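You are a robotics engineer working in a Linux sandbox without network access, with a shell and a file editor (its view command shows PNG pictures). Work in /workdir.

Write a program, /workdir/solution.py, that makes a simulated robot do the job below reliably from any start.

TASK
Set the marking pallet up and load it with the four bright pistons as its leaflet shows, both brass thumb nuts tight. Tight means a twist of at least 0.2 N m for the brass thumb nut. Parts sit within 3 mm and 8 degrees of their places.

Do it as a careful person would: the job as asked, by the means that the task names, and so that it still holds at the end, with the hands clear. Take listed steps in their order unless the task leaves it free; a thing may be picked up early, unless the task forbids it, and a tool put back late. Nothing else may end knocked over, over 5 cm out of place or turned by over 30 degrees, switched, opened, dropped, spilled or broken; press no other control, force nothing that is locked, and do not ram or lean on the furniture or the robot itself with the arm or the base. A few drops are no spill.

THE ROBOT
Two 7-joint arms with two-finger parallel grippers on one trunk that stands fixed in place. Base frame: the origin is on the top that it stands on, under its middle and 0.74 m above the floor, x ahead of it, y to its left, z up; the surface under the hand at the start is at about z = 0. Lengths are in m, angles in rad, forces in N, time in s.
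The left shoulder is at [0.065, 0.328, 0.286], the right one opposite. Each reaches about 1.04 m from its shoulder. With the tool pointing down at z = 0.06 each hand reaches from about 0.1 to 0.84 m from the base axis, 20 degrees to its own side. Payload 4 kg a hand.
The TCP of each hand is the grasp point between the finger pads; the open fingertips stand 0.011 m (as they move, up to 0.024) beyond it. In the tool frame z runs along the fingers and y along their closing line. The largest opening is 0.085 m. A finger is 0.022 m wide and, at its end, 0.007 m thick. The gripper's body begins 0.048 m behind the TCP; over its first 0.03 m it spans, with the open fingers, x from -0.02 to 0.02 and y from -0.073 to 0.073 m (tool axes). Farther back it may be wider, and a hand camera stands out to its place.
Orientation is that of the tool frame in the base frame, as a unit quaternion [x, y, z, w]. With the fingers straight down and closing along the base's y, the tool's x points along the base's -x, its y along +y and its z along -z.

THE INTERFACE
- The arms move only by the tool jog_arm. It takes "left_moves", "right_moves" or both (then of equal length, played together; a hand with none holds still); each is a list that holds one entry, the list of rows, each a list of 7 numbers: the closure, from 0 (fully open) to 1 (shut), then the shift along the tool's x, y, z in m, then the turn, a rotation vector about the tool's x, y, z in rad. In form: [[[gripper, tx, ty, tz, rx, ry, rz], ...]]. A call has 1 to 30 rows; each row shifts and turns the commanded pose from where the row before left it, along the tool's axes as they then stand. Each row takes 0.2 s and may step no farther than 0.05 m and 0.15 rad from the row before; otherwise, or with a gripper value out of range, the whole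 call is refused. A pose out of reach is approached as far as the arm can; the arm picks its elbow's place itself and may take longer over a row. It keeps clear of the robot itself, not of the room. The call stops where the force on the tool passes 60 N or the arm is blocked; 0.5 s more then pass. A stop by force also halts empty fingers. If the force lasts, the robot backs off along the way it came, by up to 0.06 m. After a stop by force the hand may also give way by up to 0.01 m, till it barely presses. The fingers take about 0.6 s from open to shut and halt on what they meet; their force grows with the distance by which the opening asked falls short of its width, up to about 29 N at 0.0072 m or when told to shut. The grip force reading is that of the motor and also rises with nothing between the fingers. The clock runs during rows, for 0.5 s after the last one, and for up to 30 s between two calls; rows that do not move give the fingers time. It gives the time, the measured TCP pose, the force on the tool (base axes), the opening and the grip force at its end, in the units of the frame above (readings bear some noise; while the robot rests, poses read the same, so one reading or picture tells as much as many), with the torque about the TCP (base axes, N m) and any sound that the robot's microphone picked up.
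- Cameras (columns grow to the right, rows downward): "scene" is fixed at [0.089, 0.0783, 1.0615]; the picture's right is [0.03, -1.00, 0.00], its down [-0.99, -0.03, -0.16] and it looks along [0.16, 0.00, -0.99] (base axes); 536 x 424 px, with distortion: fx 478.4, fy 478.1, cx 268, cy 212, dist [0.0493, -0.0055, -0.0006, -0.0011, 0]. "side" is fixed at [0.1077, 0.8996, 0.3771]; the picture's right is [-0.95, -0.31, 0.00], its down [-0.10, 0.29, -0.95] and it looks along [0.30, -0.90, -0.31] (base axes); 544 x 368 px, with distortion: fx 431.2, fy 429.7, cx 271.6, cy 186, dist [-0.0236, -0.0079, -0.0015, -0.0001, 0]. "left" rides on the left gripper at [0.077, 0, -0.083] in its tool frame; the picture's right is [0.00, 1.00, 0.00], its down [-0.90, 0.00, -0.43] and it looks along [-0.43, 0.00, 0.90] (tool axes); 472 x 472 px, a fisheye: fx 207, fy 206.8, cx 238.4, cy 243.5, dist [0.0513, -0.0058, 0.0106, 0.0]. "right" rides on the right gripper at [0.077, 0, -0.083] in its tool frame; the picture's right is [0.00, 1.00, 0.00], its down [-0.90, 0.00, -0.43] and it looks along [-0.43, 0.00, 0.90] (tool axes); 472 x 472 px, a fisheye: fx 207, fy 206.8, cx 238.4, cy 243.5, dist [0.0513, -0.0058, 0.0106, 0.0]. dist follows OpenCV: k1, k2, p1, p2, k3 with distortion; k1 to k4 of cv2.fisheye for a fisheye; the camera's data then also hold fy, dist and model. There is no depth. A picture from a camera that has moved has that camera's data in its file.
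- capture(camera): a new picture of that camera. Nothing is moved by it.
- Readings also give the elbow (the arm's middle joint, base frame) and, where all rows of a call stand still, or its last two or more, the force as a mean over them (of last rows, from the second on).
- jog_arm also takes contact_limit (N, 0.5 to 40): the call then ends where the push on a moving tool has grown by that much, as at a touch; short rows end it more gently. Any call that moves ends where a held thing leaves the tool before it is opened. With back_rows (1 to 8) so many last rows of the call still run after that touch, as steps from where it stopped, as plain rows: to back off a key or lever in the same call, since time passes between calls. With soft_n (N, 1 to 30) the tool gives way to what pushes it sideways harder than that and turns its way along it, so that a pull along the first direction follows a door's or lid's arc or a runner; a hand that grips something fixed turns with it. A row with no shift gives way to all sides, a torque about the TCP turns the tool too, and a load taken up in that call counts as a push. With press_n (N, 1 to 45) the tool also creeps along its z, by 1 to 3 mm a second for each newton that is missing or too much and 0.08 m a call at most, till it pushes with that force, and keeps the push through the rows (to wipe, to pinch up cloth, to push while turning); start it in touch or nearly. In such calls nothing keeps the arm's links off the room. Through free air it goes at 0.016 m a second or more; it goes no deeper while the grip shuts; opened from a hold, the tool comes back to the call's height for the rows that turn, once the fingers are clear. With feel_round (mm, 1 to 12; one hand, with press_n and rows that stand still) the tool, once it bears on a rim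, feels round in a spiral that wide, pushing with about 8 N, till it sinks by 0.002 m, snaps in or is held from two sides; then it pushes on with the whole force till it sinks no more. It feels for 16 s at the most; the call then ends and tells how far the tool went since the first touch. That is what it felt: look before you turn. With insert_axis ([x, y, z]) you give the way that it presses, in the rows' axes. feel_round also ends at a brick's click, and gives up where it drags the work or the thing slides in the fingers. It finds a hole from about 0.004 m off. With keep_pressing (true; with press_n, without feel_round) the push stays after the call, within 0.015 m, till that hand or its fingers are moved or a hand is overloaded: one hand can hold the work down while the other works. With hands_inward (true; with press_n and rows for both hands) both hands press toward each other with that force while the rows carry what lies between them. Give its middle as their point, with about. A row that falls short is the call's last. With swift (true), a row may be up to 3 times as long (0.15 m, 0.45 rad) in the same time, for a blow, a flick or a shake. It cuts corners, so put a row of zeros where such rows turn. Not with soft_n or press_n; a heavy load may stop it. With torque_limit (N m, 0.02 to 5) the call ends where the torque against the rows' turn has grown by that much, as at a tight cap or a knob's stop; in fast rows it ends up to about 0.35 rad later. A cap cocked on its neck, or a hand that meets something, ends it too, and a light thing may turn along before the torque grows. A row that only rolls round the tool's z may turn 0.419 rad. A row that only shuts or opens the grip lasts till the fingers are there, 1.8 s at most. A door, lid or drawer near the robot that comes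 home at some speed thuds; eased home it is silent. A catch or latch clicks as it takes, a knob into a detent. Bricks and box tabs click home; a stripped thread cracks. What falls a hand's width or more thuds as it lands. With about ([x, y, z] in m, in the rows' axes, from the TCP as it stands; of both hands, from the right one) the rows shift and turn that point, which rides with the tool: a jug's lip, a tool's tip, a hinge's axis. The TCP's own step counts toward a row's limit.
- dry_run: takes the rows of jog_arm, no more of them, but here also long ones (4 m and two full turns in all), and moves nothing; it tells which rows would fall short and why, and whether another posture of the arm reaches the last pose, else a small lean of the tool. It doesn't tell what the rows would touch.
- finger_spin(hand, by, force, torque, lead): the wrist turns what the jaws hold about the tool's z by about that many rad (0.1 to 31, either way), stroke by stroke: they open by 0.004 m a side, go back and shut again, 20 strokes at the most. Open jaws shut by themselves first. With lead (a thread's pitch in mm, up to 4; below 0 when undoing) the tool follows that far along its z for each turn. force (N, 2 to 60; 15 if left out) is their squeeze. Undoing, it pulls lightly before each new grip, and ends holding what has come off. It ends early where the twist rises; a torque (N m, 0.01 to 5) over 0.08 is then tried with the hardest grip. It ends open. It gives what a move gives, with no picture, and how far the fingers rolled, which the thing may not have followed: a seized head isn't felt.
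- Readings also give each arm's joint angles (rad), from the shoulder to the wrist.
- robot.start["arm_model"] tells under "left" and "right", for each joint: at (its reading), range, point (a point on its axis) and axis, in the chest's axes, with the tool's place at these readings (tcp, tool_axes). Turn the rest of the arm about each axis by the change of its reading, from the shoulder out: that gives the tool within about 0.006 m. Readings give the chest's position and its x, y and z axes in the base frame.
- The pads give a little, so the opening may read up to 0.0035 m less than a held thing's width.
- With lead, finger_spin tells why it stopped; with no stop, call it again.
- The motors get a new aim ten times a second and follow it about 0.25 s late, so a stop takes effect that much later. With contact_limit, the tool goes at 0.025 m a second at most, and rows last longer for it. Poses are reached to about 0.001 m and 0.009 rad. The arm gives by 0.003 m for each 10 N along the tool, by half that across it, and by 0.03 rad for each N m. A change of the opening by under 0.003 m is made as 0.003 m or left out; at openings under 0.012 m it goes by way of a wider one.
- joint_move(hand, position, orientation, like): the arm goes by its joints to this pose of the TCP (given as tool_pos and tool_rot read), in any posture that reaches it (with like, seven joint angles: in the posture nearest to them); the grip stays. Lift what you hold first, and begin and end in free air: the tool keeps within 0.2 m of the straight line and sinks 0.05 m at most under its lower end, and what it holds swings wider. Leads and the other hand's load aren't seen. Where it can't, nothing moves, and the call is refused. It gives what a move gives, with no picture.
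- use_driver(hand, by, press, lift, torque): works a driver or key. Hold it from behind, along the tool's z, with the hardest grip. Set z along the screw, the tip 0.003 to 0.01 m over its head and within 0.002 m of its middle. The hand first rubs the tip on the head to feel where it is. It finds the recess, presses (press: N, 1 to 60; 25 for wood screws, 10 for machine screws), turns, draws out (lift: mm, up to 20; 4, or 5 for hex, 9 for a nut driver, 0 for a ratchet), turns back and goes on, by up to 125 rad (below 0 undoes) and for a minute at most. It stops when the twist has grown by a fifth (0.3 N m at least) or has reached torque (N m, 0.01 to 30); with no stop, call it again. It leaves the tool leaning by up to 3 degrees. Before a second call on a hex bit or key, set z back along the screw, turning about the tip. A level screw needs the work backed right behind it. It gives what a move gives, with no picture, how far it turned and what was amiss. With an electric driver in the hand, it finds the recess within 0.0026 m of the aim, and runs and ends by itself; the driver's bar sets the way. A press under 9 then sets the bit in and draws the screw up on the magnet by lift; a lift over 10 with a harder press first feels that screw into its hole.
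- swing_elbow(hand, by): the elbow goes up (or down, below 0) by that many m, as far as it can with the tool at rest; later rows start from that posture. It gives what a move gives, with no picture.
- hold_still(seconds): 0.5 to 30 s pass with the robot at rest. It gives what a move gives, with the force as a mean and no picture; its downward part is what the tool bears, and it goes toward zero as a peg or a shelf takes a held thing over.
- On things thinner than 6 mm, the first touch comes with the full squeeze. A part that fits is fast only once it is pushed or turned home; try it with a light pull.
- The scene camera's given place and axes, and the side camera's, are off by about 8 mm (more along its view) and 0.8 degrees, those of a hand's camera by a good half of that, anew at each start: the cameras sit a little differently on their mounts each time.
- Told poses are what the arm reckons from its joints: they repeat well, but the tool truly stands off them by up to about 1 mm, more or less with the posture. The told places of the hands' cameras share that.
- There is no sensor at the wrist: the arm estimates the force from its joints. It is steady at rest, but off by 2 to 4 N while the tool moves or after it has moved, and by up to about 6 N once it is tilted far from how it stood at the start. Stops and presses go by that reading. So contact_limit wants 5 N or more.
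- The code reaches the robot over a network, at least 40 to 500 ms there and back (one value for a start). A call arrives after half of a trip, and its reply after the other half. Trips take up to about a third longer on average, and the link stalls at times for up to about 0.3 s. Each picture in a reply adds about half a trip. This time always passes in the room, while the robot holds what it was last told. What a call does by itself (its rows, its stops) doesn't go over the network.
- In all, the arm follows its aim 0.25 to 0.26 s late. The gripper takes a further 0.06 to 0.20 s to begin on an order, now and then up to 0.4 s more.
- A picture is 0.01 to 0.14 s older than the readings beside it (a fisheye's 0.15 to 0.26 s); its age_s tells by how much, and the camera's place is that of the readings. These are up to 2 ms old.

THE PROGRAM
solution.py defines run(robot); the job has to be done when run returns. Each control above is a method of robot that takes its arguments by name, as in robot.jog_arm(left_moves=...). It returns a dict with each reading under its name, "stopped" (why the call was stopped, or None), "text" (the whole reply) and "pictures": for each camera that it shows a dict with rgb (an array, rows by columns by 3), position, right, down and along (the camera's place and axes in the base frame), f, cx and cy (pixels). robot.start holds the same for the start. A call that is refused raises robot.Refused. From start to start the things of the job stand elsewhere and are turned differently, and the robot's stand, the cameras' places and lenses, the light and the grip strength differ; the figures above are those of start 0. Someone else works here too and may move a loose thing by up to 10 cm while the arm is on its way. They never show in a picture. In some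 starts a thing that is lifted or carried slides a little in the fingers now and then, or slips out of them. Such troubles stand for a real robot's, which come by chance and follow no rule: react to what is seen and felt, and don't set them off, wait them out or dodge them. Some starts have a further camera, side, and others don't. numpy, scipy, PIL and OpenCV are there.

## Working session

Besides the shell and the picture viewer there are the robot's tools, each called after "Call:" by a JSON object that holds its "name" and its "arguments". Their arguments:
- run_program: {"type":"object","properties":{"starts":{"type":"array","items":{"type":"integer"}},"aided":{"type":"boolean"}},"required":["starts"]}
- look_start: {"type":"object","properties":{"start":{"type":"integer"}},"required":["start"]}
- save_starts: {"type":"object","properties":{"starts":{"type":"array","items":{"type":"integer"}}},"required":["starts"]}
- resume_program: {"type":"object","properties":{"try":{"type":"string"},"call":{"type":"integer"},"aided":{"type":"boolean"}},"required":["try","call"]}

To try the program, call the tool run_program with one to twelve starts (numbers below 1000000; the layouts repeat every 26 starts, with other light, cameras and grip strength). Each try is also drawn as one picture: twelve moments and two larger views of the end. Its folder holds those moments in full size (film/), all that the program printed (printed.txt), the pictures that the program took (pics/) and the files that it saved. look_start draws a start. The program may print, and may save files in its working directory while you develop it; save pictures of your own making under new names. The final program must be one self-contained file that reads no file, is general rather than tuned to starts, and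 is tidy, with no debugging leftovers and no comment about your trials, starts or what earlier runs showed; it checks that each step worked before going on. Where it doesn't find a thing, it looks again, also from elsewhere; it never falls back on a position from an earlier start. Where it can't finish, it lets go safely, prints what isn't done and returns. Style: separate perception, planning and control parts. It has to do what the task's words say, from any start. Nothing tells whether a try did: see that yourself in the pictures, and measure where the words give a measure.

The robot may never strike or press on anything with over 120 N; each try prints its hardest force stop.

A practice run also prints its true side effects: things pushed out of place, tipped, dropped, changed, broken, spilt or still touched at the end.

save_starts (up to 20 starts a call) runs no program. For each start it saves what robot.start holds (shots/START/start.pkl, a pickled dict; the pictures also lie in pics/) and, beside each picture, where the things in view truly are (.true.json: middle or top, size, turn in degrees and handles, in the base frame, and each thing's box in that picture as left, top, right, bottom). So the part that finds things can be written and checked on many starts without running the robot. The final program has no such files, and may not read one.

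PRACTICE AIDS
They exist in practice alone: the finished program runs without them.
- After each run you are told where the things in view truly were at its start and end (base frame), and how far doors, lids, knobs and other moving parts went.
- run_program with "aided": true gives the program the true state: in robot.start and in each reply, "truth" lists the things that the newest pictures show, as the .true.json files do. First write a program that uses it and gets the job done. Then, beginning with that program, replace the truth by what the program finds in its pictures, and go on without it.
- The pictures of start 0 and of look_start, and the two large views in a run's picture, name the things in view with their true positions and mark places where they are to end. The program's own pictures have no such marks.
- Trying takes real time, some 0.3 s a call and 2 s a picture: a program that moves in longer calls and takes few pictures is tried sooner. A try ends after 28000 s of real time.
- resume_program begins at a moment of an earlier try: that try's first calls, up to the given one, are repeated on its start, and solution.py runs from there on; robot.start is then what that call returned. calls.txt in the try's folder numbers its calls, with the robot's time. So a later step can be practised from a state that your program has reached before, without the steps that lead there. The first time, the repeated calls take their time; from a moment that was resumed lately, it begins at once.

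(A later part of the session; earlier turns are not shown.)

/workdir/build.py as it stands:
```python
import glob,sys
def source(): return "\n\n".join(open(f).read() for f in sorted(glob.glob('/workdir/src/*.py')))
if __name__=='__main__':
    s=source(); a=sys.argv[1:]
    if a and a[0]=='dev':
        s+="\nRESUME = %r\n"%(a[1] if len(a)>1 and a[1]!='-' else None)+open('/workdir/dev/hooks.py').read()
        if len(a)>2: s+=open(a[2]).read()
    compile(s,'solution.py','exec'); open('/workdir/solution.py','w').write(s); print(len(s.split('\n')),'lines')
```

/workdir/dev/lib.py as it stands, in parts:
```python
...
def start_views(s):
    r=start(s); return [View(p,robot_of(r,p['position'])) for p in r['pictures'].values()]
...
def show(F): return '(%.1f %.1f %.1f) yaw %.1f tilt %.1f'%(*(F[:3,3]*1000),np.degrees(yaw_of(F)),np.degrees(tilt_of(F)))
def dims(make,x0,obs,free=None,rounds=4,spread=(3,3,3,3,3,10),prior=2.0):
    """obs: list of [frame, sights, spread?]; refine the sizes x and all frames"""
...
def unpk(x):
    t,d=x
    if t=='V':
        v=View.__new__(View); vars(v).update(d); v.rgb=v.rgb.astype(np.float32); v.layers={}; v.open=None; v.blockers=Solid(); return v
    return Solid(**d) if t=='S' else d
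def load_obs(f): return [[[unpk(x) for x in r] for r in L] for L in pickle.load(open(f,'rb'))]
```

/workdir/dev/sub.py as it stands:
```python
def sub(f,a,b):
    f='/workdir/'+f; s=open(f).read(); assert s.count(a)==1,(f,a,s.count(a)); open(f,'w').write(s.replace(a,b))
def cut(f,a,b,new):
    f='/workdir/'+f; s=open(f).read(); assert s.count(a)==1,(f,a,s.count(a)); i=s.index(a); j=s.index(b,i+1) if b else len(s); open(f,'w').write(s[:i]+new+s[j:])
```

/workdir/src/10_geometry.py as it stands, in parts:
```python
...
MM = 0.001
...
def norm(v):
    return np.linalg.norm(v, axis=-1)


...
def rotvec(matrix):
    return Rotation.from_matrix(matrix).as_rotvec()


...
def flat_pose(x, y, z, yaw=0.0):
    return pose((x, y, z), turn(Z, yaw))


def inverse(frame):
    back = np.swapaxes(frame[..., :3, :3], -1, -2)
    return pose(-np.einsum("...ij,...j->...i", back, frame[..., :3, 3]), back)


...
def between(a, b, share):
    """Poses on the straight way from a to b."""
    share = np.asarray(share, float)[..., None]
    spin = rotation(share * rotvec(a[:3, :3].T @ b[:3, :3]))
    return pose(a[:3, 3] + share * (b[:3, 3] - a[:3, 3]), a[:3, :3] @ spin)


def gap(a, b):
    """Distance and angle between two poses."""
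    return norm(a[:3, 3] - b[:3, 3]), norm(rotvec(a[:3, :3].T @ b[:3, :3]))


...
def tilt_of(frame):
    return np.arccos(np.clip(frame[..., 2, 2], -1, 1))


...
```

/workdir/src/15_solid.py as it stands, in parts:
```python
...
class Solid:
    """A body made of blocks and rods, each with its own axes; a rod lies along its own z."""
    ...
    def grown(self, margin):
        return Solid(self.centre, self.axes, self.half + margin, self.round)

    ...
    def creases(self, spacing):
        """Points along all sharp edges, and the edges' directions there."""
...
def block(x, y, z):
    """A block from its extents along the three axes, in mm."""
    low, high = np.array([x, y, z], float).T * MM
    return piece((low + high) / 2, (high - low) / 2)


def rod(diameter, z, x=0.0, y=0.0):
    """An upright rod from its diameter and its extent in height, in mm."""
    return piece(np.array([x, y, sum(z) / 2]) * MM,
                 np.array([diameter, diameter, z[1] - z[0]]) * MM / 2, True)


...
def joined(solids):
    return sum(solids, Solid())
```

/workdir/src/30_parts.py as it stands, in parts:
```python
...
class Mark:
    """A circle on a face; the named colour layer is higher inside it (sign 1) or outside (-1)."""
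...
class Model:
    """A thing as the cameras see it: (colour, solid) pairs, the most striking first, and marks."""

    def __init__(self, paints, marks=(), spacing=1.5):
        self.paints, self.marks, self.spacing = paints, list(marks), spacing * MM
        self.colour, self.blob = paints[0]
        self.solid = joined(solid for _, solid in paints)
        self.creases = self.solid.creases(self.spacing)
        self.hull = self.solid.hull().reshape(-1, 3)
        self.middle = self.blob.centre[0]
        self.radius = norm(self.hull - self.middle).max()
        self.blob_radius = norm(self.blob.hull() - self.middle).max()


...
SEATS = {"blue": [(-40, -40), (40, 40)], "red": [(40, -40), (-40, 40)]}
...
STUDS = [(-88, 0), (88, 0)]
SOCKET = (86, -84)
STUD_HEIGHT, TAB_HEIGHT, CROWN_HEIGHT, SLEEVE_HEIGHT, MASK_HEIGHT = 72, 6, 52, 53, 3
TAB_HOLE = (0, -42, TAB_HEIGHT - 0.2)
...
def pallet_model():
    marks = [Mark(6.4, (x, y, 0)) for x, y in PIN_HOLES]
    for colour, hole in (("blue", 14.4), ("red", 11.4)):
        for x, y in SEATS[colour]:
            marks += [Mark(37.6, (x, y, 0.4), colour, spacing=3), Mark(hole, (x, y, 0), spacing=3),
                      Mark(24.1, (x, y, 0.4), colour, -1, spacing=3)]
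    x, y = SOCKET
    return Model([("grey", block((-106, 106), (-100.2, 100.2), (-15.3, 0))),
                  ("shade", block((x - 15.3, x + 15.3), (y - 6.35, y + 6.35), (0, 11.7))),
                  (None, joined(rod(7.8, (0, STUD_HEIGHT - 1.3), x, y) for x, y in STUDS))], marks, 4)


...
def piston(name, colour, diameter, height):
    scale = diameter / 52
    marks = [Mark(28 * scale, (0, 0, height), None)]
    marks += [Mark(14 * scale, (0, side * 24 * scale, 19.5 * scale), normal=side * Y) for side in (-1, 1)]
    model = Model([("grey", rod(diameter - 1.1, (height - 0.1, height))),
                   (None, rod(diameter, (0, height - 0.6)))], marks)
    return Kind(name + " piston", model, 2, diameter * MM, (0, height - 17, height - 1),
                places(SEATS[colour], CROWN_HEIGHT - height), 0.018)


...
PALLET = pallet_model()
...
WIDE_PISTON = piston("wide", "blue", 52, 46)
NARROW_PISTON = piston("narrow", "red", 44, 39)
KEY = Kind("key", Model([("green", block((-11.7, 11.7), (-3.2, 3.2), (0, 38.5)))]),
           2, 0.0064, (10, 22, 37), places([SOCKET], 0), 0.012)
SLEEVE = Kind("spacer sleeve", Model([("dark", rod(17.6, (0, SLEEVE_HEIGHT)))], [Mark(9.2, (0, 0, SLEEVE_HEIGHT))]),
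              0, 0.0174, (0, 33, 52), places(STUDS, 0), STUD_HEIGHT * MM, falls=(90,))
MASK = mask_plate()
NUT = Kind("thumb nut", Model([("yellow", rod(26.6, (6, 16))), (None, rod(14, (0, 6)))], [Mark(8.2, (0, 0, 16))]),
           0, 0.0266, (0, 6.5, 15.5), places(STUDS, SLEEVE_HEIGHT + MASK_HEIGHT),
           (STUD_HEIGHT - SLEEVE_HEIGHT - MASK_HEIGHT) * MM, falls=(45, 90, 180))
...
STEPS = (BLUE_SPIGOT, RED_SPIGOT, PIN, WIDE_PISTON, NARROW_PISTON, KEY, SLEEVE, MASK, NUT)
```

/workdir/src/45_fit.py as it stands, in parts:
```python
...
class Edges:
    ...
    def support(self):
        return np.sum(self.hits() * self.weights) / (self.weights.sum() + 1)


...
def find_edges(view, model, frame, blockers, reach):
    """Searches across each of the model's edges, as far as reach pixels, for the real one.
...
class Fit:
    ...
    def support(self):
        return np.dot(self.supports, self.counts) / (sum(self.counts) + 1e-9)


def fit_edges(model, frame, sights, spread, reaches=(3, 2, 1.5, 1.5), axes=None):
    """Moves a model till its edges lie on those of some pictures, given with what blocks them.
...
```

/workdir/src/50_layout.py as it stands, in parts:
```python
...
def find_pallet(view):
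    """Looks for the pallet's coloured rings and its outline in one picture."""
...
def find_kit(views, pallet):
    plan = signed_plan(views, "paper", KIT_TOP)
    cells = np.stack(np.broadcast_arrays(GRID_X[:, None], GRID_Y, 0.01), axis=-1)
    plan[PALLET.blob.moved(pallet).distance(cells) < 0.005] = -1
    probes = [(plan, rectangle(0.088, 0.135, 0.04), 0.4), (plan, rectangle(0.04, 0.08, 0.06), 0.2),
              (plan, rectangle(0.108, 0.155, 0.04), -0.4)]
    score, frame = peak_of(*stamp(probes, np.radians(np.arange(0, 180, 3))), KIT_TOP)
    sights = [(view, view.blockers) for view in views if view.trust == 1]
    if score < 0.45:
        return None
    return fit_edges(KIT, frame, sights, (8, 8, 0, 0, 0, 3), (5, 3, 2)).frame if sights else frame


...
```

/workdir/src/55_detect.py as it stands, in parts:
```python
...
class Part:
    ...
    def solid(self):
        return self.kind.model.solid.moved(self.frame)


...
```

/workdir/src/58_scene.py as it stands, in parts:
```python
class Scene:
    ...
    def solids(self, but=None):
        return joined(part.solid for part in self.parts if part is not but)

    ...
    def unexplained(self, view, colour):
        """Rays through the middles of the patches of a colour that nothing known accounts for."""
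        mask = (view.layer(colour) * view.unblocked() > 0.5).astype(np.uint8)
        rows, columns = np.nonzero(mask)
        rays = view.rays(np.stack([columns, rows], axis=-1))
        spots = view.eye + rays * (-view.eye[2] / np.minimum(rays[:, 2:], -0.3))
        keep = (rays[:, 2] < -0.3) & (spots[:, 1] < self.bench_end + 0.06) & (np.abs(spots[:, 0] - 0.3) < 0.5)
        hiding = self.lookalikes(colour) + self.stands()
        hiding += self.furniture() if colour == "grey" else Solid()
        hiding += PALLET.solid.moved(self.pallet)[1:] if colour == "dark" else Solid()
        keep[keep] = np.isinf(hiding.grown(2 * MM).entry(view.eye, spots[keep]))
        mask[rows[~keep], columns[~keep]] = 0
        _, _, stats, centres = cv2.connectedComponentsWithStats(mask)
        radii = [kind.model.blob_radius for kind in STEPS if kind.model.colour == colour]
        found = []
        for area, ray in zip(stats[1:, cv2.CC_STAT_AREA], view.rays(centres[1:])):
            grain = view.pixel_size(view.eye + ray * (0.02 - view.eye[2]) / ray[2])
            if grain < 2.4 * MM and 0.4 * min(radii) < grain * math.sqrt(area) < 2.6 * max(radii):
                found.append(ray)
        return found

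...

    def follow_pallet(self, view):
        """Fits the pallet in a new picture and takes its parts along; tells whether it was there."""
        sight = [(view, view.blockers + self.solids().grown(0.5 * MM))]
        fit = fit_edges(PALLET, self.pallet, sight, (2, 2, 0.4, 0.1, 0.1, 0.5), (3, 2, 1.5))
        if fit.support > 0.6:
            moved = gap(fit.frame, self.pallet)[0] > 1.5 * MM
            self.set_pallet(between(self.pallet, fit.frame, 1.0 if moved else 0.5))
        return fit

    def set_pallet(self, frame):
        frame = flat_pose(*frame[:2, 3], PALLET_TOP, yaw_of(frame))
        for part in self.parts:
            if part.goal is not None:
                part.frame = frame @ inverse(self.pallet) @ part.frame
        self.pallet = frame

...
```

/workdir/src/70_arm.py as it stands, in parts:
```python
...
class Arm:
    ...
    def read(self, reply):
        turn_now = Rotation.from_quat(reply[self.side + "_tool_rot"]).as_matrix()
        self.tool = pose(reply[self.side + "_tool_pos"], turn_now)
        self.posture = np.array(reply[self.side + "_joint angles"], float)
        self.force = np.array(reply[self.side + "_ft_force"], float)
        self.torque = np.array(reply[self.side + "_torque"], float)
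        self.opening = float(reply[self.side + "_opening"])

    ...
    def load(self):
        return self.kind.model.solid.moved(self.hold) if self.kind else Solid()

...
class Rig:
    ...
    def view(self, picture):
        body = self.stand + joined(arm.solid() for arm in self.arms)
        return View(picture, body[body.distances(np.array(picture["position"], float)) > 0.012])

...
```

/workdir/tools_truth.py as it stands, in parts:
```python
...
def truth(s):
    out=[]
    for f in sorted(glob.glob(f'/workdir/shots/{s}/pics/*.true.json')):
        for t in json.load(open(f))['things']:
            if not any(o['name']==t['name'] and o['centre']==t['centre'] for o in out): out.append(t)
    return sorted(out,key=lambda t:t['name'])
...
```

View /workdir/tmp/v.png

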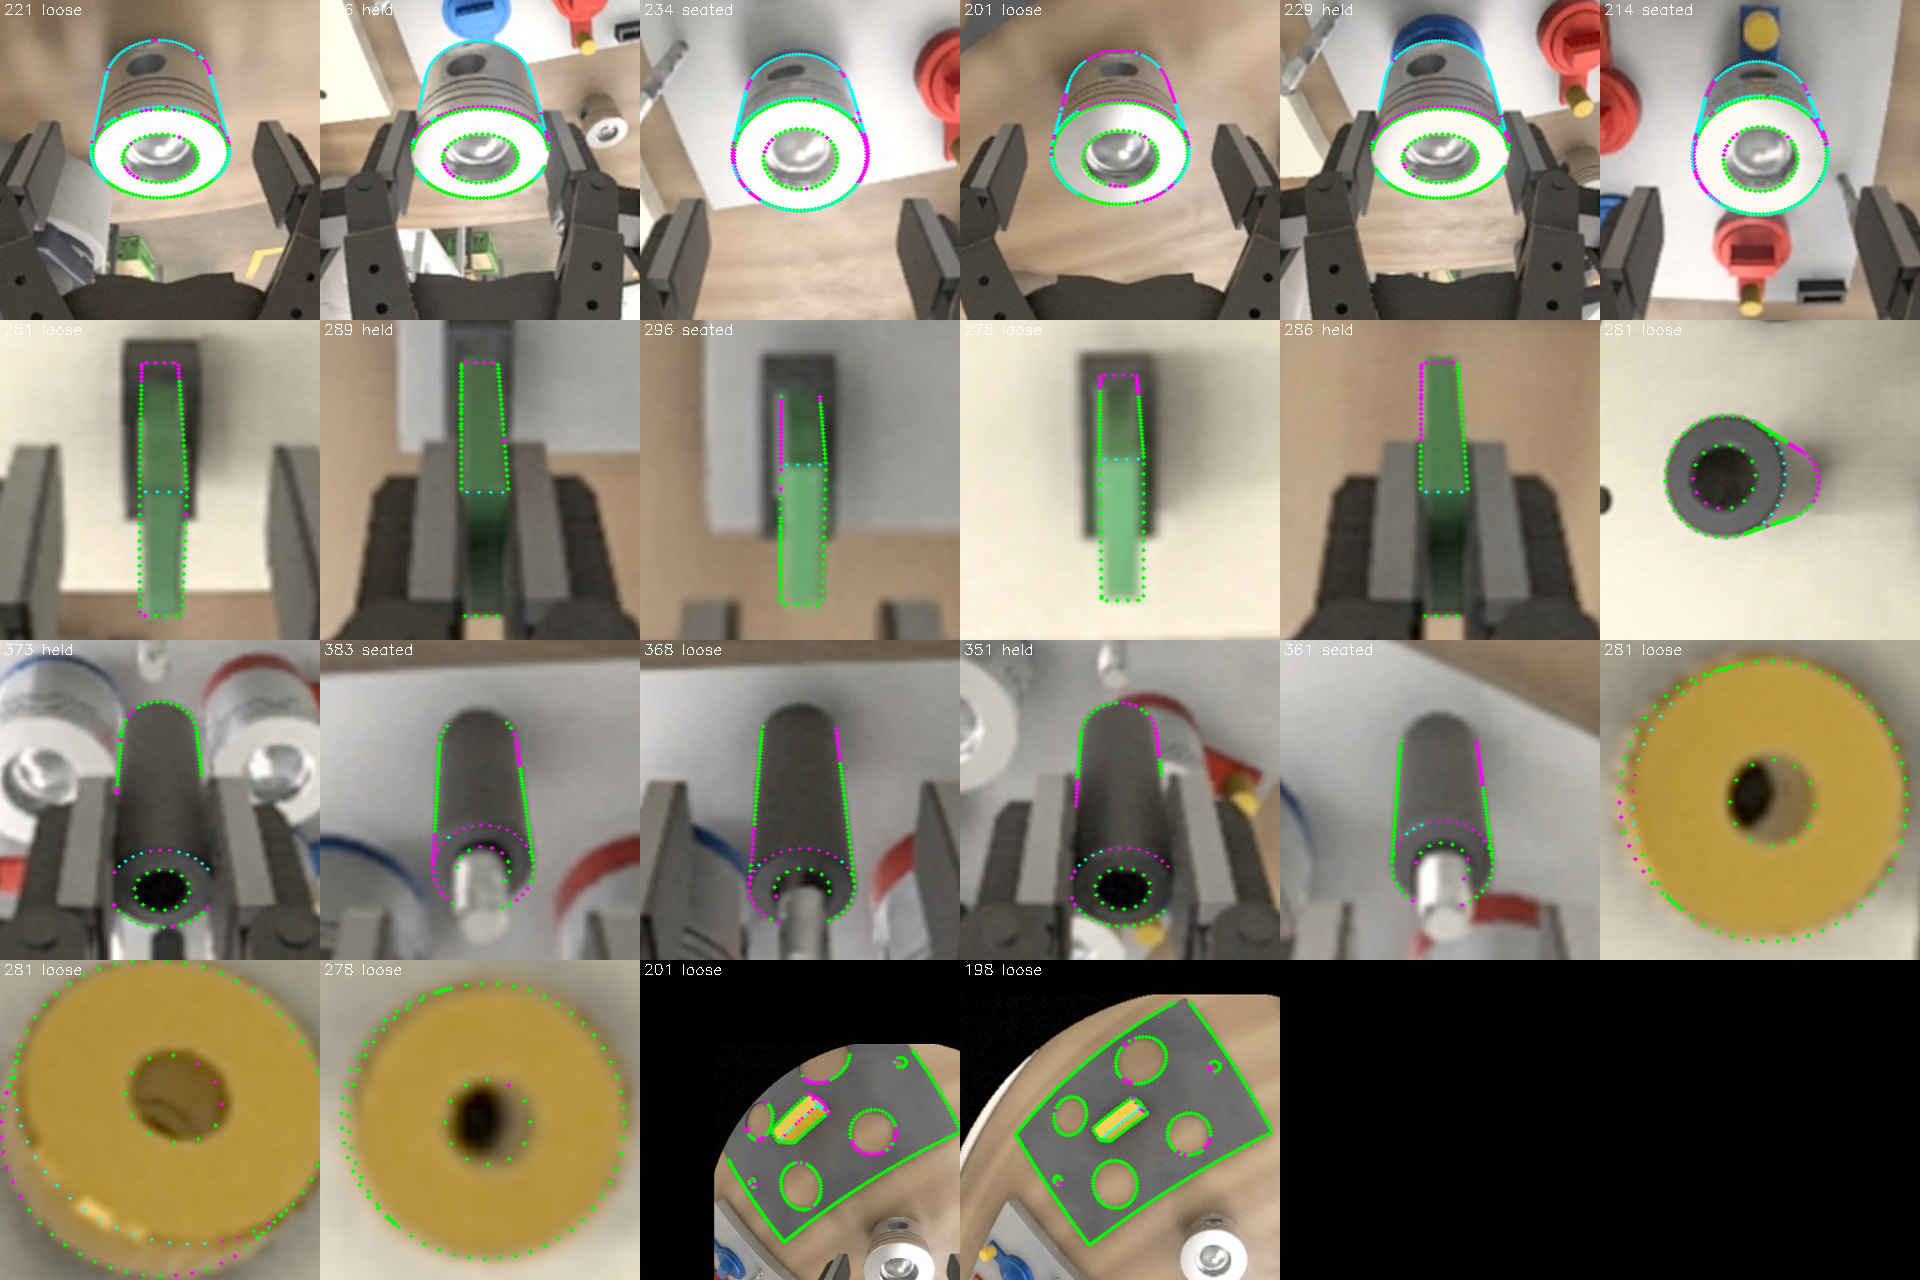

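```bash
cd /workdir && cat > tmp/t.py <<'EOF'
exec(open('dev/lib.py').read())
OB=load_obs('tmp/obs16.pkl')[0]
def groups(kind,hows=('loose',)):
    G=[]
    for (n,how,k,F),v,b in OB:
        if STEPS[k] is kind and how in hows and tilt_of(F)<.1:
            for g in G:
                if how=='loose' and norm(g[0][:3,3]-F[:3,3])<.004: g[1].append((v,b)); break
            else: G.append([F,[(v,b)],(3,3,0,0,0,5) if how!='held' else (1,1,2,1,1,2)])
    print(kind.name,[len(g[1]) for g in G]); return G
dims(lambda x:Model([("green", block((-x[0],x[0]), (-x[1],x[1]), (x[3], x[2])))]),[11.7,3.2,38.5,0],groups(KEY,('loose','held','seated')))
dims(lambda x:Model([("dark", rod(x[0], (0,x[1])))], [Mark(x[2], (0, 0, x[1]))]),[17.6,53,9.2],[g for g in groups(SLEEVE) if g[0][2,3]>.019])
dims(lambda x:Model([("yellow", rod(x[0], (x[1], x[2]))), (None, rod(x[3], (0, x[1])))], [Mark(x[4], (0, 0, x[2]))]),[26.6,6,16,14,8.2],groups(NUT))
for kind,d,h in ((WIDE_PISTON,52,46),(NARROW_PISTON,44,39)):
    dims(lambda x:Model([("grey", rod(x[0], (x[1] - 0.1, x[1]))),(None, rod(x[2], (0, x[1] - 0.6)))], [Mark(x[3], (0, 0, x[1]), None)]),[d-1.1,h,d,28*d/52],groups(kind))
def mk(x):
    holes = [(x[0], SEATS["blue"]), (x[1], SEATS["red"]), (x[2], STUDS)]
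    marks = [Mark(size, (a, b, x[3]), "slate", -1, spacing=3) for size, spots in holes for a, b in spots]
    return Model([("yellow", block((-x[4], x[4]), (-x[5], x[5]), (x[3], x[6]))),("slate", block((-x[7], x[7]), (-x[8], x[8]), (0, x[3])))], marks, 3)
dims(mk,[44,36,9,3,20,5.8,25,102,72],groups(MASK))
EOF
python3 tmp/t.py
```

```text
key [2, 1, 1, 1]
dims [11.63  2.98 39.7   4.16] 
  sd [0.1  0.02 0.53 0.99] res 0.239
spacer sleeve [5, 3, 5]
dims [17.49 52.49  8.86] 
  sd [0.02 0.05 0.06] res 0.224
thumb nut [4, 4]
dims [26.35  6.34 17.11 14.    7.96] 
  sd [0.04 0.14 0.08 2.   0.08] res 0.309
wide piston [2, 2]
dims [51.42 46.16 51.34 27.69] 
  sd [0.04 0.06 0.06 0.06] res 0.252
narrow piston [4, 2]
dims [43.58 38.95 43.29 22.89] 
  sd [0.03 0.04 0.04 0.05] res 0.342
mask plate [2]
dims [ 44.25  36.44   7.33   1.81  19.45   5.93  23.65 102.66  72.26] 
  sd [0.07 0.07 0.14 0.08 0.05 0.04 0.11 0.07 0.05] res 0.235
```

```bash
cd /workdir && cat > tmp/e.py <<'EOF'
exec(open('dev/sub.py').read())
f='src/30_parts.py'
sub(f,'''    """A thing as the cameras see it: (colour, solid) pairs, the most striking first, and marks."""

    def __init__(self, paints, marks=(), spacing=1.5):
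        self.paints, self.marks, self.spacing = paints, list(marks), spacing * MM
        self.colour, self.blob = paints[0]
        self.solid = joined(solid for _, solid in paints)
        self.creases = self.solid.creases(self.spacing)
''','''    """A thing as the cameras see it: (colour, solid) pairs, the most striking first, and marks.

    Its bulk takes up room but has edges too faint to be looked for.
    """

    def __init__(self, paints, marks=(), spacing=1.5, bulk=Solid()):
        self.paints, self.marks, self.spacing = paints, list(marks), spacing * MM
        self.colour, self.blob = paints[0]
        painted = joined(solid for _, solid in paints)
        self.solid, self.creases = bulk + painted, painted.creases(self.spacing)
''')
sub(f,'''    return Model([("grey", block((-106, 106), (-100.2, 100.2), (-15.3, 0))),
                  ("shade", block((x - 15.3, x + 15.3), (y - 6.35, y + 6.35), (0, 11.7))),
                  (None, joined(rod(7.8, (0, STUD_HEIGHT - 1.3), x, y) for x, y in STUDS))], marks, 4)''',
'''    return Model([("grey", block((-106, 106), (-100.2, 100.2), (-0.1, 0))),
                  ("shade", block((x - 15.3, x + 15.3), (y - 6.35, y + 6.35), (0, 11.7))),
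                  (None, joined(rod(7.8, (0, STUD_HEIGHT - 1.3), x, y) for x, y in STUDS))], marks, 4,
                 bulk=block((-106, 106), (-100.2, 100.2), (-18, -0.1)))''')
sub(f,'''= 72, 6, 52, 53, 3''','''= 72, 6, 52, 52.5, 3''')
sub(f,'''    marks = [Mark(28 * scale, (0, 0, height), None)]''','''    marks = [Mark(27.5 * scale, (0, 0, height), None)]''')
sub(f,'''rod(diameter - 1.1, (height - 0.1, height))),
                   (None, rod(diameter, (0, height - 0.6)))], marks)''','''rod(diameter - 0.55, (height - 0.1, height))),
                   (None, rod(diameter - 0.55, (0, height - 0.1)))], marks)''')
sub(f,'''block((-11.7, 11.7), (-3.2, 3.2), (0, 38.5)))]),
           2, 0.0064,''','''block((-11.7, 11.7), (-3, 3), (0, 39.5)))]),
           2, 0.006,''')
sub(f,'[Mark(9.2, (0, 0, SLEEVE_HEIGHT))]','[Mark(8.9, (0, 0, SLEEVE_HEIGHT))]')
sub(f,'''rod(26.6, (6, 16))), (None, rod(14, (0, 6)))], [Mark(8.2, (0, 0, 16))]),
           0, 0.0266, (0, 6.5, 15.5),''','''rod(26.4, (6.3, 17))), (None, rod(14, (0, 6.3)))], [Mark(8, (0, 0, 17))]),
           0, 0.0264, (0, 7, 16.5),''')
sub('src/50_layout.py','''    plan[PALLET.blob.moved(pallet).distance(cells) < 0.005] = -1''','''    plan[PALLET.solid[:1].moved(pallet).distance(cells) < 0.005] = -1''')
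sub('src/58_scene.py','''PALLET.solid.moved(self.pallet)[1:] if''','''PALLET.solid.moved(self.pallet)[2:] if''')
cut('src/58_scene.py','''    def follow_pallet(''','''    def set_pallet(''','''    def follow_pallet(self, view):
        """Fits the pallet in a new picture; small differences are mostly the arm's own errors."""
        sight = view, view.blockers + self.solids().grown(0.5 * MM)
        before = find_edges(view, PALLET, self.pallet, sight[1], 1.5).support()
        fit = fit_edges(PALLET, self.pallet, [sight], (4, 4, 0.4, 0.1, 0.1, 2), (3 if before > 0.7 else 6, 3, 2, 1.5))
        if fit.support > 0.6 and fit.counts[0] > 60:
            distance, _ = gap(fit.frame, self.pallet)
            moved = distance > MM and fit.support > before + 0.15
            self.set_pallet(between(self.pallet, fit.frame, 1.0 if moved else 0.4 * min(1, MM / distance)))
        return fit

''')
EOF
python3 tmp/e.py && cat > tmp/t.py <<'EOF'
exec(open('dev/lib.py').read())
P=flat_pose(.3522,.0576,.018,np.radians(-87.7))
for n,d,b in pickle.load(open('tmp/pal16.pkl','rb')):
    v=unpk(('V',d)); b=Solid(**b)
    before=find_edges(v,PALLET,P,b,1.5).support()
    f=fit_edges(PALLET,P,[(v,b)],(4,4,.4,.1,.1,2),(6,3,2,1.5)); D=inverse(P)@f.frame
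    print(n,'%.2f %.2f %d'%(before,f.support,f.counts[0]),(D[:3,3]*1000).round(1),np.degrees(rotvec(D[:3,:3])).round(2))
for s in range(0,26,3):
    V=start_views(s); fits=[find_pallet(v) for v in V]; t=[t for t in truth(s) if 'pallet' in t['name']][0]
    print(s,t['centre'],t['yaw'],[(show(f.frame)[:-9],round(f.support,2),int(f.counts[0])) for f in fits if f.support>.5])
EOF
python3 tmp/t.py | cut -c1-260
```

```text
206 0.92 0.94 215 [0.1 0.3 0.2] [-0.01 -0.06  0.02]
209 0.86 0.91 236 [ 0.1 -0.3  0.4] [-0.02 -0.03 -0.02]
214 0.91 0.92 263 [0.  0.1 0.1] [ 0.01 -0.03 -0.05]
226 0.92 0.93 288 [ 0.1 -0.1  0.1] [-0.01 -0.07 -0.01]
229 0.87 0.90 181 [0.2 0.1 0.3] [-0.08 -0.04  0.01]
234 0.88 0.88 234 [-0.  -0.  -0.1] [-0.04 -0.09  0.01]
246 0.88 0.91 249 [-0.3 -0.3  0.4] [-0.03 -0.02  0.03]
249 0.85 0.89 208 [-0.6 -0.1  0.3] [ 0.04 -0.04  0.  ]
254 0.91 0.93 224 [-0.3 -0.2  0.2] [ 0.01 -0.02  0.07]
266 0.90 0.94 226 [0.2 0.4 0.4] [-0.01 -0.01 -0.04]
269 0.92 0.96 185 [ 0.  -0.1  0.5] [ 0.04 -0.03 -0.01]
274 0.93 0.96 203 [ 0.4 -0.1  0.1] [ 0.02 -0.04 -0.01]
286 0.94 0.94 287 [0.  0.1 0.1] [ 0.04  0.01 -0.02]
289 0.86 0.96 187 [-0.4  0.3  0.4] [-0.01 -0.03 -0.1 ]
296 0.93 0.95 231 [-0.1  0.2  0. ] [ 0.08 -0.1  -0.04]
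308 0.91 0.97 279 [-0.6  0.3  0.1] [-0.04 -0.03 -0.02]
311 0.95 0.95 207 [-0.1 -0.1  0.2] [-0.04 -0.04 -0.06]
318 0.92 0.96 212 [-0.1  0.4 -0.1] [-0.05 -0.06 -0.05]
330 0.92 0.94 230 [-0.   0.3 -0.1] [ 0.05 -0.05 -0.01]
333 0.93 0.96 220 [-0.1  0.1  0.6] [ 0.05 -0.03 -0.06]
339 0.94 0.97 195 [-0.2  0.2 -0.2] [ 0.06 -0.05 -0.04]
0 [0.34, 0.066, 0.045] -91.0 [('(334.5 73.0 8.3) yaw -91.2', np.float64(0.96), 758), ('(350.2 59.1 12.2) yaw -91.8', np.float64(0.96), 736), ('(342.9 63.8 7.4) yaw -91.4', np.float64(0.97), 735)]
3 [0.278, 0.596, 0.045] 177.0 [('(293.2 589.6 26.7) yaw 177.5', np.float64(0.97), 791)]
6 [0.245, 0.46, 0.045] -90.0 [('(240.6 464.6 23.2) yaw -90.4', np.float64(0.92), 792), ('(245.6 462.9 18.9) yaw -90.0', np.float64(0.95), 595)]
9 [0.249, 0.561, 0.045] -3.0 [('(245.4 559.6 11.0) yaw -3.7', np.float64(0.93), 729)]
12 [0.306, 0.304, 0.045] -93.0 [('(316.9 315.6 13.1) yaw -91.9', np.float64(0.98), 839), ('(300.6 301.7 19.8) yaw -93.1', np.float64(0.95), 738), ('(305.1 306.0 13.6) yaw -92.6', np.float64(0.94), 708)]
15 [0.409, 0.346, 0.045] 6.0 [('(412.1 350.7 11.9) yaw 5.0', np.float64(0.97), 844), ('(403.7 345.3 19.5) yaw 5.6', np.float64(0.93), 727), ('(404.2 345.5 15.9) yaw 5.4', np.float64(0.94), 730)]
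18 [0.345, 0.06, 0.045] -90.0 [('(342.7 57.9 17.6) yaw -89.5', np.float64(0.96), 734)]
21 [0.3, 0.516, 0.045] -92.0 [('(306.2 490.2 23.1) yaw -91.6', np.float64(0.98), 841), ('(292.8 520.3 14.7) yaw -91.3', np.float64(0.9), 665)]
24 [0.319, 0.619, 0.045] -88.0 [('(335.4 622.1 20.9) yaw -87.7', np.float64(0.93), 843), ('(323.4 621.7 17.1) yaw -87.2', np.float64(0.86), 730)]
```

```bash
cd /workdir; python3 build.py dev /workdir/runs/016_start17/state_297.pkl
```

```text
2262 lines
```

Call:
{"name": "resume_program", "arguments": {"try": "016_start17", "call": 297}}

```text
start 17: the program ran to its end; ended at 1119 s after 165 calls; force stops 0; side effects: none; picture: runs/017_start17/film.png
truly, at the start (base frame, m): marking pallet middle [0.352, 0.058, 0.045], turned -88.0 degrees; blue spigot middle [0.256, 0.426, 0.016], turned 111.0 degrees; index pin middle [0.179, 0.119, 0.016], turned 155.0 degrees; wide bright piston middle [0.292, -0.191, 0.023], turned -122.0 degrees; red spigot middle [0.255, 0.249, 0.031], turned 0.0 degrees; index pin middle [0.424, 0.428, 0.016], turned -127.0 degrees; narrow bright piston middle [0.168, -0.009, 0.02], turned -28.0 degrees; red spigot middle [0.113, 0.117, 0.018], turned -16.0 degrees; index pin middle [0.162, 0.198, 0.016], turned 119.0 degrees; narrow bright piston middle [0.191, -0.27, 0.02], turned -58.0 degrees; blue spigot middle [0.325, 0.251, 0.027], turned 0.0 degrees; index pin middle [0.493, -0.031, 0.016], turned 171.0 degrees; wide bright piston middle [0.071, -0.099, 0.023], turned 90.0 degrees; spacer sleeve middle [0.438, 0.37, 0.046], turned -90.0 degrees; spacer sleeve middle [0.438, 0.322, 0.046], turned -90.0 degrees; mask plate middle [0.426, -0.19, 0.013], turned -93.0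 degrees
truly, at the end (base frame, m): marking pallet middle [0.352, 0.058, 0.045], turned -88.0 degrees; blue spigot middle [0.299, 0.096, 0.025], turned -88.0 degrees; index pin middle [0.272, 0.014, 0.024], turned 52.0 degrees; wide bright piston middle [0.394, 0.019, 0.047], turned -85.0 degrees; red spigot middle [0.405, 0.1, 0.029], turned 93.0 degrees; index pin middle [0.436, 0.021, 0.024], turned 145.0 degrees; narrow bright piston middle [0.314, 0.016, 0.051], turned -88.0 degrees; red spigot middle [0.3, 0.016, 0.029], turned -87.0 degrees; index pin middle [0.269, 0.095, 0.024], turned 43.0 degrees; narrow bright piston middle [0.39, 0.099, 0.051], turned -87.0 degrees; blue spigot middle [0.406, 0.02, 0.025], turned 93.0 degrees; index pin middle [0.432, 0.101, 0.024], turned -110.0 degrees; wide bright piston middle [0.312, 0.096, 0.047], turned 92.0 degrees; spacer sleeve middle [0.349, 0.146, 0.044], turned -146.0 degrees; spacer sleeve middle [0.356, -0.03, 0.044], turned -147.0 degrees; mask plate middle [0.353, 0.057, 0.083], turned -88.0 degrees
 
  #442 l jog_a {'contact_limit': 9} [486.7 369.7  50.3] e[ 0.2 -0.2 -0.5] F[-1.8  0.8  1.5] op 52.5 t 904 
  #443 capture
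     focus thumb nut (486.2 369.9 20.0) yaw 3.2 tilt 0.0 sc 0.93 gr 0.61 S d [-0.3  0.1  0. ] r [ 0.  -0.  -0.1]
  #444 l jog_a  [486.8 369.7  50.4] e[ 0.3 -0.2 -0.4] F[-1.7  0.7  1.4] op 26.6 t 906 
  #445 l jog_a  [486.6 369.8 150.6] e[ 0.1 -0.1 -0.2] F[-1.   0.4 -1. ] op 26.6 t 908 
== PUT (356.0 -29.9 73.5) yaw -72.7 tilt 0.0 cost 0.5
  #446 l joint  [356.2 -29.6 149.8] e F[-0.5  2.  -0.5] op 26.6 t 911 
  #447 l jog_a  [356.4 -29.6 149.6] e[ 0.5  0.3 -0.7] F[-0.5  2.  -0.5] op 26.6 t 912 
  #448 capture
     held sup 0.77 n 75 shift [0.2 0.8 0.4] rot [ 0.1  0.2 -0. ]
     pallet sup 0.97 n 153 d [-0.1 -0.3  0.2] r [-0.  0. -0.]
  #449 l jog_a  [356.4 -30.6 150.5] e[0.5 0.1 0.2] F[-0.8  2.  -0.9] op 26.6 t 913 
  #450 l jog_a  [355.8 -30.2 127.6] e[-0.1  0.5 -0.1] F[-0.6  1.2  1. ] op 26.6 t 914 
  #451 capture
     held sup 0.82 n 64 shift [ 0.1 -0.5 -0.4] rot [0.1 0.2 0. ]
     pallet sup 0.98 n 148 d [ 0.  -0.1  0.2] r [-0.  0.  0.]
  #452 l jog_a  [356.  -30.3 122.4] e[ 0.1 -0.   0.1] F[-0.4  0.5  0.7] op 26.6 t 915 
  #453 l jog_a {'contact_limit': 6} [356.1 -30.3 113.9] e[ 0.2 -0.  -0.4] F[-0.5  0.7  0.7] op 26.6 t 917 
  #454 l finge {'by': 25, 'force': 15, 'torque': 0.32, 'lead': 1.25} [355.7 -30.3 111.8] e F[-0.9  1.3 -0.4] op 41.1 t 977 fingers rolled: 13.963 | strokes: 5
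  #455 l finge {'by': 25, 'force': 15, 'torque': 0.32, 'lead': 1.25} [356.  -30.1 108.6] e F[-1.3  0.2  0.7] op 39.2 t 1048 fingers rolled: 15.708 | strokes: 6
  #456 l finge {'by': 25, 'force': 15, 'torque': 0.32, 'lead': 1.25} [355.6 -29.7 106.7] e F[-0.6  0.9 -0.1] op 39.6 t 1110 fingers rolled: 9.425 | strokes: 6 | stopped: the twist at the wrist rose to the torque asked for
  #457 l jog_a  [355.6 -29.7 106.6] e[ 0.   0.  -0.1] F[-0.6  0.9 -0.1] op 35.5 t 1111 
  #458 l jog_a  [355.5 -29.7 157.5] e[-0.1  0.   0.8] F[-1.1  0.4 -1.8] op 35.5 t 1112 
  #459 capture
     seated thumb nut (355.9 -30.4 73.9) yaw 20.2 tilt 0.1 sc 0.79 gr 0.88 S vs release d [-0.1 -0.5  0.4] r [ 0.1 -0.  -0. ] vs goal d [0.5 0.  0.4] r [ 0.   0.1 -0. ]
     pallet sup 0.70 n 154 d [ 1.8  1.6 -0.5] r [-0.   0.  -1.4]
  #460 l jog_a  [355.4 -29.5 157. ] e[-0.2  0.2  0.3] F[-1.1  0.4 -1.8] op 35.5 t 1113 
  #461 l joint  [521.2 341.7 326.4] e F[-0.7 -1.1 -0.8] op 35.5 t 1116 
  #462 l joint  [307.1 623.6 497.1] e F[ 0.5 -0.6 -1.1] op 35.5 t 1119 
real 622 s cpu 15 s calls 462
```

```bash
cd /workdir && grep -v "capture$" runs/017_start17/printed.txt | cut -c1-240 | sed -n '1,190p' | grep -v "l joint\|jog_a  \[" ; tail -30 runs/017_start17/calls.txt
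```

```text
== STATE 297 spacer sleeve
== PICK spacer sleeve (437.5 370.8 20.0) yaw 0.5 tilt 0.0 sc 0.90 gr 0.87 S left cost 0.3 pitch 0 goal 0.4s
     focus spacer sleeve (438.7 369.6 20.0) yaw 0.4 tilt 0.0 sc 0.85 gr 0.96 S d [ 1.1 -1.2  0. ] r [ 0.  0. -0.]
  #302 l jog_a {'contact_limit': 9} [438.7 369.5  76.8] e[ 0.  -0.1 -0.1] F[-1.8  0.3  2. ] op 42.9 t 512 
     focus spacer sleeve (438.6 370.2 20.0) yaw 0.5 tilt 0.0 sc 0.90 gr 0.66 S d [-0.1  0.6  0. ] r [-0.  -0.   0.1]
== PUT (348.9 145.7 18.0) yaw -57.7 tilt 0.0 cost 0.2
     held sup 0.60 n 83 shift [0.  0.2 0.5] rot [ 0.2  0.1 -0. ]
     pallet sup 0.95 n 283 d [-0.1 -0.2  0.2] r [-0.  -0.1  0. ]
     held sup 0.55 n 93 shift [-0.1  0.3  0.7] rot [ 0.1  0.1 -0. ]
     pallet sup 0.95 n 213 d [-0.2 -0.3 -0.2] r [-0. -0. -0.]
  #313 l jog_a {'contact_limit': 8.0} [348.2 145.4 130.7] e[ 0.1 -0.1 56.8] F[-0.4 -0.4  1.8] op 18.1 t 525 stopped in row 13: TOUCH
  #314 l jog_a {'press_n': 10, 'feel_round': 3.0} [348.6 144.7  74.8] e[  0.5  -0.8 -55.9] F[0.  0.8 1.8] op 18.1 t 530 went: [0.0005, -0.0007, -0.0559] | stopped in row 2: it sank and bears again, or is held from two sides; the commanded p
  #315 l jog_a {'contact_limit': 8.0} [348.8 144.5  74.8] e[ 0.2 -0.2  0.9] F[-0.4  1.   4. ] op 18.1 t 531 
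     seated spacer sleeve (348.7 145.8 17.9) yaw -57.9 tilt 0.1 sc 0.45 gr 0.98 S vs release d [ 0.  -0.  -0.1] r [-0.1 -0.1  0. ] vs goal d [ 0.  -0.  -0.1] r [-0.1 -0.1  0. ]
     pallet sup 0.96 n 213 d [-0.1  0.3  0.1] r [-0. -0.  0.]
== STATE 319 spacer sleeve
== PICK spacer sleeve (438.5 321.6 20.0) yaw -1.2 tilt 0.0 sc 0.88 gr 0.98 S left cost 0.3 pitch 0 goal 0.1s
     + spacer sleeve (491.6 -99.5 11.1) yaw -97.5 tilt 88.3 sc 0.53 gr 2.49 L
     focus spacer sleeve (438.8 321.7 20.0) yaw -1.2 tilt 0.0 sc 0.99 gr 0.96 S d [0.2 0.2 0. ] r [ 0. -0.  0.]
  #324 l jog_a {'contact_limit': 9} [438.8 322.   76.6] e[ 0.   0.3 -0.3] F[-0.6 -0.3  2.4] op 43.3 t 543 
     focus spacer sleeve (438.5 322.1 20.0) yaw -1.1 tilt 0.0 sc 0.85 gr 0.66 S d [-0.3  0.3  0. ] r [-0.   0.   0.1]
== PUT (355.8 -30.0 18.0) yaw -57.7 tilt 0.0 cost 0.3
     held sup 0.45 n 101 shift [0.1 0.8 0.5] rot [-0.2  0.1  0. ]
     pallet sup 0.94 n 227 d [ 0.3  0.2 -0.1] r [ 0.1 -0.1 -0. ]
     held sup 0.57 n 88 shift [ 0.  -0.2  0.1] rot [ 0.   0.2 -0. ]
     pallet sup 0.95 n 218 d [ 0.   0.1 -0. ] r [ 0.  -0.1  0. ]
  #335 l jog_a {'contact_limit': 8.0} [355.2 -30.8  92.1] e[-0.2 -0.4 18.8] F[-1.5  0.4  2.4] op 18.1 t 561 
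  #336 l jog_a {'contact_limit': 8.0} [355.6 -31.3  75.1] e[ 0.2 -0.9  1.8] F[-0.7  0.5  2.3] op 18.1 t 563 
     seated spacer sleeve (355.5 -30.4 18.0) yaw -57.6 tilt 0.1 sc 0.83 gr 0.98 S vs release d [-0.  -0.5  0. ] r [ 0.1 -0.  -0. ] vs goal d [ 0.2 -0.5  0. ] r [ 0.1 -0.  -0. ]
     pallet sup 0.95 n 199 d [-0.  -0.2  0. ] r [ 0.1 -0.1  0. ]
== STATE 340 spacer sleeve
== PICK spacer sleeve (491.6 -99.5 11.1) yaw -97.5 tilt 88.3 sc 0.53 gr 2.49 L left cost 6.7 pitch 40 goal 1.4s
     - spacer sleeve (491.6 -99.5 11.1) yaw -97.5 tilt 88.3 sc 0.53 gr 2.49 L
     focus spacer sleeve (491.6 -99.5 11.1) yaw -97.5 tilt 88.3 sc 0.53 gr 2.49 L d [0. 0. 0.] r [0. 0. 0.]
== STATE 344 spacer sleeve
== PICK spacer sleeve (348.7 145.8 17.9) yaw -57.9 tilt 0.1 sc 0.45 gr 0.98 S left cost 0.3 pitch 0 goal 0.0s
     focus spacer sleeve (348.6 145.5 17.9) yaw -57.6 tilt 0.1 sc 0.56 gr 0.96 S d [ 0.1 -0.2 -0. ] r [-0.   0.   0.2]
  #351 l jog_a {'contact_limit': 9} [348.8 145.7  73.8] e[ 0.1  0.1 -1. ] F[-1.4  0.5  1.1] op 36.6 t 591 
     focus spacer sleeve (348.6 145.6 17.9) yaw -57.5 tilt 0.1 sc 0.50 gr 0.65 S d [-0.1  0.   0. ] r [0.  0.  0.2]
== PUT (348.9 145.7 18.0) yaw -57.7 tilt 0.0 cost 0.0
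     held sup 0.53 n 81 shift [-0.4  0.4 -0.9] rot [-0.2 -0.1 -0. ]
     pallet sup 0.95 n 227 d [-0.  -0.2  0.2] r [-0. -0.  0.]
     held sup 0.59 n 83 shift [-0.2  0.1  1. ] rot [-0. -0.  0.]
     pallet sup 0.94 n 219 d [-0.1  0.1  0.3] r [-0.  -0.1 -0. ]
  #362 l jog_a {'contact_limit': 8.0} [348.2 146.1  90.8] e[-0.1  0.1 18.8] F[0.3 0.5 2.2] op 18.1 t 606 
  #363 l jog_a {'contact_limit': 8.0} [348.  145.4  74. ] e[-0.3 -0.6  2. ] F[-0.5 -0.1  3.4] op 18.1 t 609 
     seated spacer sleeve (348.4 145.7 17.8) yaw -57.5 tilt 0.1 sc 0.44 gr 0.98 S vs release d [-0.1 -0.5 -0.2] r [ 0.1 -0.   0. ] vs goal d [ 0.1 -0.5 -0.2] r [ 0.1 -0.  -0. ]
     pallet sup 0.96 n 211 d [-0.1  0.   0.1] r [-0.  -0.1  0. ]
== STATE 367 spacer sleeve
== PICK spacer sleeve (348.4 145.7 17.8) yaw -57.5 tilt 0.1 sc 0.44 gr 0.98 S left cost 0.0 pitch 0 goal 0.0s
     - spacer sleeve (348.4 145.7 17.8) yaw -57.5 tilt 0.1 sc 0.44 gr 0.98 S
     focus spacer sleeve (348.4 145.7 17.8) yaw -57.5 tilt 0.1 sc 0.44 gr 0.98 S d [0. 0. 0.] r [0. 0. 0.]
== STATE 370 spacer sleeve
     + spacer sleeve (461.2 205.5 24.7) yaw 179.3 tilt 89.7 sc 0.51 gr 1.33 L
     + spacer sleeve (348.6 145.6 18.0) yaw 0.0 tilt 0.0 sc 0.88 gr 1.09 S
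== PICK spacer sleeve (348.6 145.6 18.0) yaw 0.0 tilt 0.0 sc 0.88 gr 1.09 S left cost 0.1 pitch 0 goal 0.0s
     focus spacer sleeve (348.5 145.7 18.0) yaw -0.1 tilt 0.0 sc 0.78 gr 0.96 S d [-0.2  0.1  0. ] r [-0.   0.  -0.1]
  #378 l jog_a {'contact_limit': 9} [348.2 145.7  74.8] e[-0.3  0.  -0.1] F[-0.6  0.4  2.6] op 43.7 t 628 
     - spacer sleeve (461.2 205.5 24.7) yaw 179.3 tilt 89.7 sc 0.51 gr 1.33 L
     focus spacer sleeve (348.6 145.6 18.0) yaw -0.1 tilt 0.0 sc 0.63 gr 0.66 S d [ 0.1 -0.1  0. ] r [ 0. -0.  0.]
== PUT (348.9 145.8 18.0) yaw 2.3 tilt 0.0 cost 0.0
     held sup 0.62 n 83 shift [-0.4  0.3 -0. ] rot [-0.  -0.1 -0. ]
     pallet sup 0.95 n 213 d [0.2 0.1 0.3] r [ 0.1 -0.1 -0.1]
     held sup 0.64 n 82 shift [-0.1 -0.2  0.5] rot [0.1 0.2 0. ]
     pallet sup 0.96 n 198 d [-0.2 -0.3  0.3] r [ 0.1 -0.  -0. ]
  #389 l jog_a {'contact_limit': 8.0} [348.8 146.3  92.4] e[ 0.2 -0.1 19.2] F[ 0.3 -0.3  1. ] op 18.1 t 643 
  #390 l jog_a {'contact_limit': 8.0} [349.2 146.   75.2] e[ 0.6 -0.4  2. ] F[-0.2  1.3  2.1] op 18.1 t 646 
     seated spacer sleeve (349.2 146.1 17.8) yaw 2.2 tilt 0.1 sc 0.62 gr 0.99 S vs release d [ 0.3  0.3 -0.2] r [-0.1 -0.1  0. ] vs goal d [-0.3  0.3 -0.2] r [ 0.1 -0.1 -0. ]
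     pallet sup 0.98 n 172 d [ 0.1  0.3 -0. ] r [-0.  -0.1  0.1]
== STATE 394 mask plate
== PICK mask plate (427.0 -189.5 -0.0) yaw 86.4 tilt 0.0 sc 0.81 gr 0.96 S left cost 0.6 pitch 0 goal 0.3s
     focus mask plate (426.3 -189.1 -0.0) yaw 86.5 tilt 0.0 sc 1.00 gr 0.89 S d [ 0.3  0.7 -0. ] r [ 0.  -0.   0.1]
  #399 l jog_a {'contact_limit': 9} [ 426.2 -189.1   30.4] e[-0.1  0.  -0.6] F[ 0.1 -0.1  1. ] op 38.1 t 659 
     focus mask plate (426.2 -189.4 -0.0) yaw 86.5 tilt 0.0 sc 0.90 gr 0.60 S d [-0.3  0.1  0. ] r [-0.  0.  0.]
== PUT (352.4 57.8 70.5) yaw 92.3 tilt 0.0 cost 0.3
     held sup 0.74 n 306 shift [-0.1  0.1 -0. ] rot [-0.2 -0.2 -0. ]
     pallet sup 0.00 n 0 d [0. 0. 0.] r [0. 0. 0.]
     held sup 0.73 n 307 shift [ 0.2  0.2 -0.1] rot [-0.1  0.  -0. ]
     pallet sup 0.00 n 0 d [0. 0. 0.] r [0. 0. 0.]
  #410 l jog_a {'contact_limit': 8.0} [352.1  57.8 101.7] e[-0.1 -0.2  2.9] F[-1.7  0.4 -1.1] op 11.8 t 674 stopped in row 12: TOUCH
     seated mask plate (352.5 57.5 70.8) yaw 92.1 tilt 0.3 sc 0.85 gr 0.87 S vs release d [-0.4 -0.1  0.3] r [-0.1  0.2 -0.2] vs goal d [0.4 0.1 0.3] r [ 0.1 -0.2 -0.2]
     pallet sup 0.91 n 61 d [ 0.8 -0.2 -0.1] r [ 0.  -0.  -0.1]
== STATE 414 thumb nut
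== PICK thumb nut (486.9 313.6 20.0) yaw 0.8 tilt 0.0 sc 0.90 gr 0.58 S left cost 0.4 pitch 0 goal 0.3s
     focus thumb nut (485.8 314.2 20.0) yaw 0.6 tilt 0.0 sc 0.93 gr 0.91 S d [-1.1  0.6  0. ] r [ 0.   0.  -0.2]
  #419 l jog_a {'contact_limit': 9} [485.7 314.3  50.3] e[-0.1  0.1 -0.5] F[-0.3  0.4  0.2] op 52.5 t 686 
     focus thumb nut (486.1 314.2 20.0) yaw 1.8 tilt 0.0 sc 0.97 gr 0.61 S d [0.4 0.1 0. ] r [-0.   0.   1.1]
== PUT (348.9 145.4 73.5) yaw 2.2 tilt 0.0 cost 0.3
     held sup 0.86 n 66 shift [0.4 0.5 0.4] rot [-0.   0.2 -0. ]
     pallet sup 0.90 n 173 d [-0.4  0.2  0.1] r [-0. -0.  0.]
     held sup 0.85 n 66 shift [ 0.1 -0.1  0. ] rot [ 0.   0.4 -0. ]
     pallet sup 0.94 n 167 d [-0.2  0.1  0.2] r [-0.  -0.   0.1]
  #430 l jog_a {'contact_limit': 6} [348.6 145.2 114.9] e[ 0.  -0.3  0.2] F[0.4 0.  1.6] op 26.6 t 699 
  #431 l finge {'by': 25, 'force': 15, 'torque': 0.32, 'lead': 1.25} [348.9 145.7 110.7] e F[-0.4  0.8  0.4] op 41.1 t 764 fingers rolled: 17.977 | strokes: 6
  #432 l finge {'by': 25, 'force': 15, 'torque': 0.32, 'lead': 1.25} [349.1 145.8 107.8] e F[-0.9  0.1  1.2] op 39.2 t 824 fingers rolled: 13.788 | strokes: 5
  #433 l finge {'by': 25, 'force': 15, 'torque': 0.32, 'lead': 1.25} [348.1 145.7 105. ] e F[0.  0.6 0.1] op 39.6 t 890 fingers rolled: 11.694 | strokes: 6 | stopped: the twist at the wrist rose to the torque asked for
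     seated thumb nut (348.8 146.5 73.8) yaw 71.9 tilt 0.1 sc 0.79 gr 0.88 S vs release d [0.7 0.4 0.3] r [-0.1 -0.  -0. ] vs goal d [-0.8 -0.1  0.3] r [ 0.1 -0.   0. ]
     pallet sup 0.97 n 158 d [-0.6  0.2 -0.1] r [0. 0. 0.]
== STATE 437 thumb nut
== PICK thumb nut (486.4 370.0 20.0) yaw 3.1 tilt 0.0 sc 0.85 gr 0.53 S left cost 0.5 pitch 0 goal 0.3s
     focus thumb nut (486.5 369.9 20.0) yaw 3.3 tilt 0.0 sc 0.96 gr 0.90 S d [ 0.1 -0.1  0. ] r [ 0.  -0.   0.2]
433 890.4 s finger_spin
434 891.3 s jog_arm
435 893.1 s jog_arm
436 893.2 s capture
437 894.1 s jog_arm
438 897.7 s joint_move
439 898.7 s jog_arm
440 898.8 s capture
441 899.9 s jog_arm
442 903.6 s jog_arm
443 903.7 s capture
444 905.7 s jog_arm
445 907.7 s jog_arm
446 910.9 s joint_move
447 911.7 s jog_arm
448 911.8 s capture
449 912.7 s jog_arm
450 913.9 s jog_arm
451 913.9 s capture
452 914.8 s jog_arm
453 917.0 s jog_arm
454 977.0 s finger_spin
455 1048.0 s finger_spin
456 1109.6 s finger_spin
457 1110.6 s jog_arm
458 1112.3 s jog_arm
459 1112.4 s capture
460 1113.3 s jog_arm
461 1116.0 s joint_move
462 1118.8 s joint_move
```

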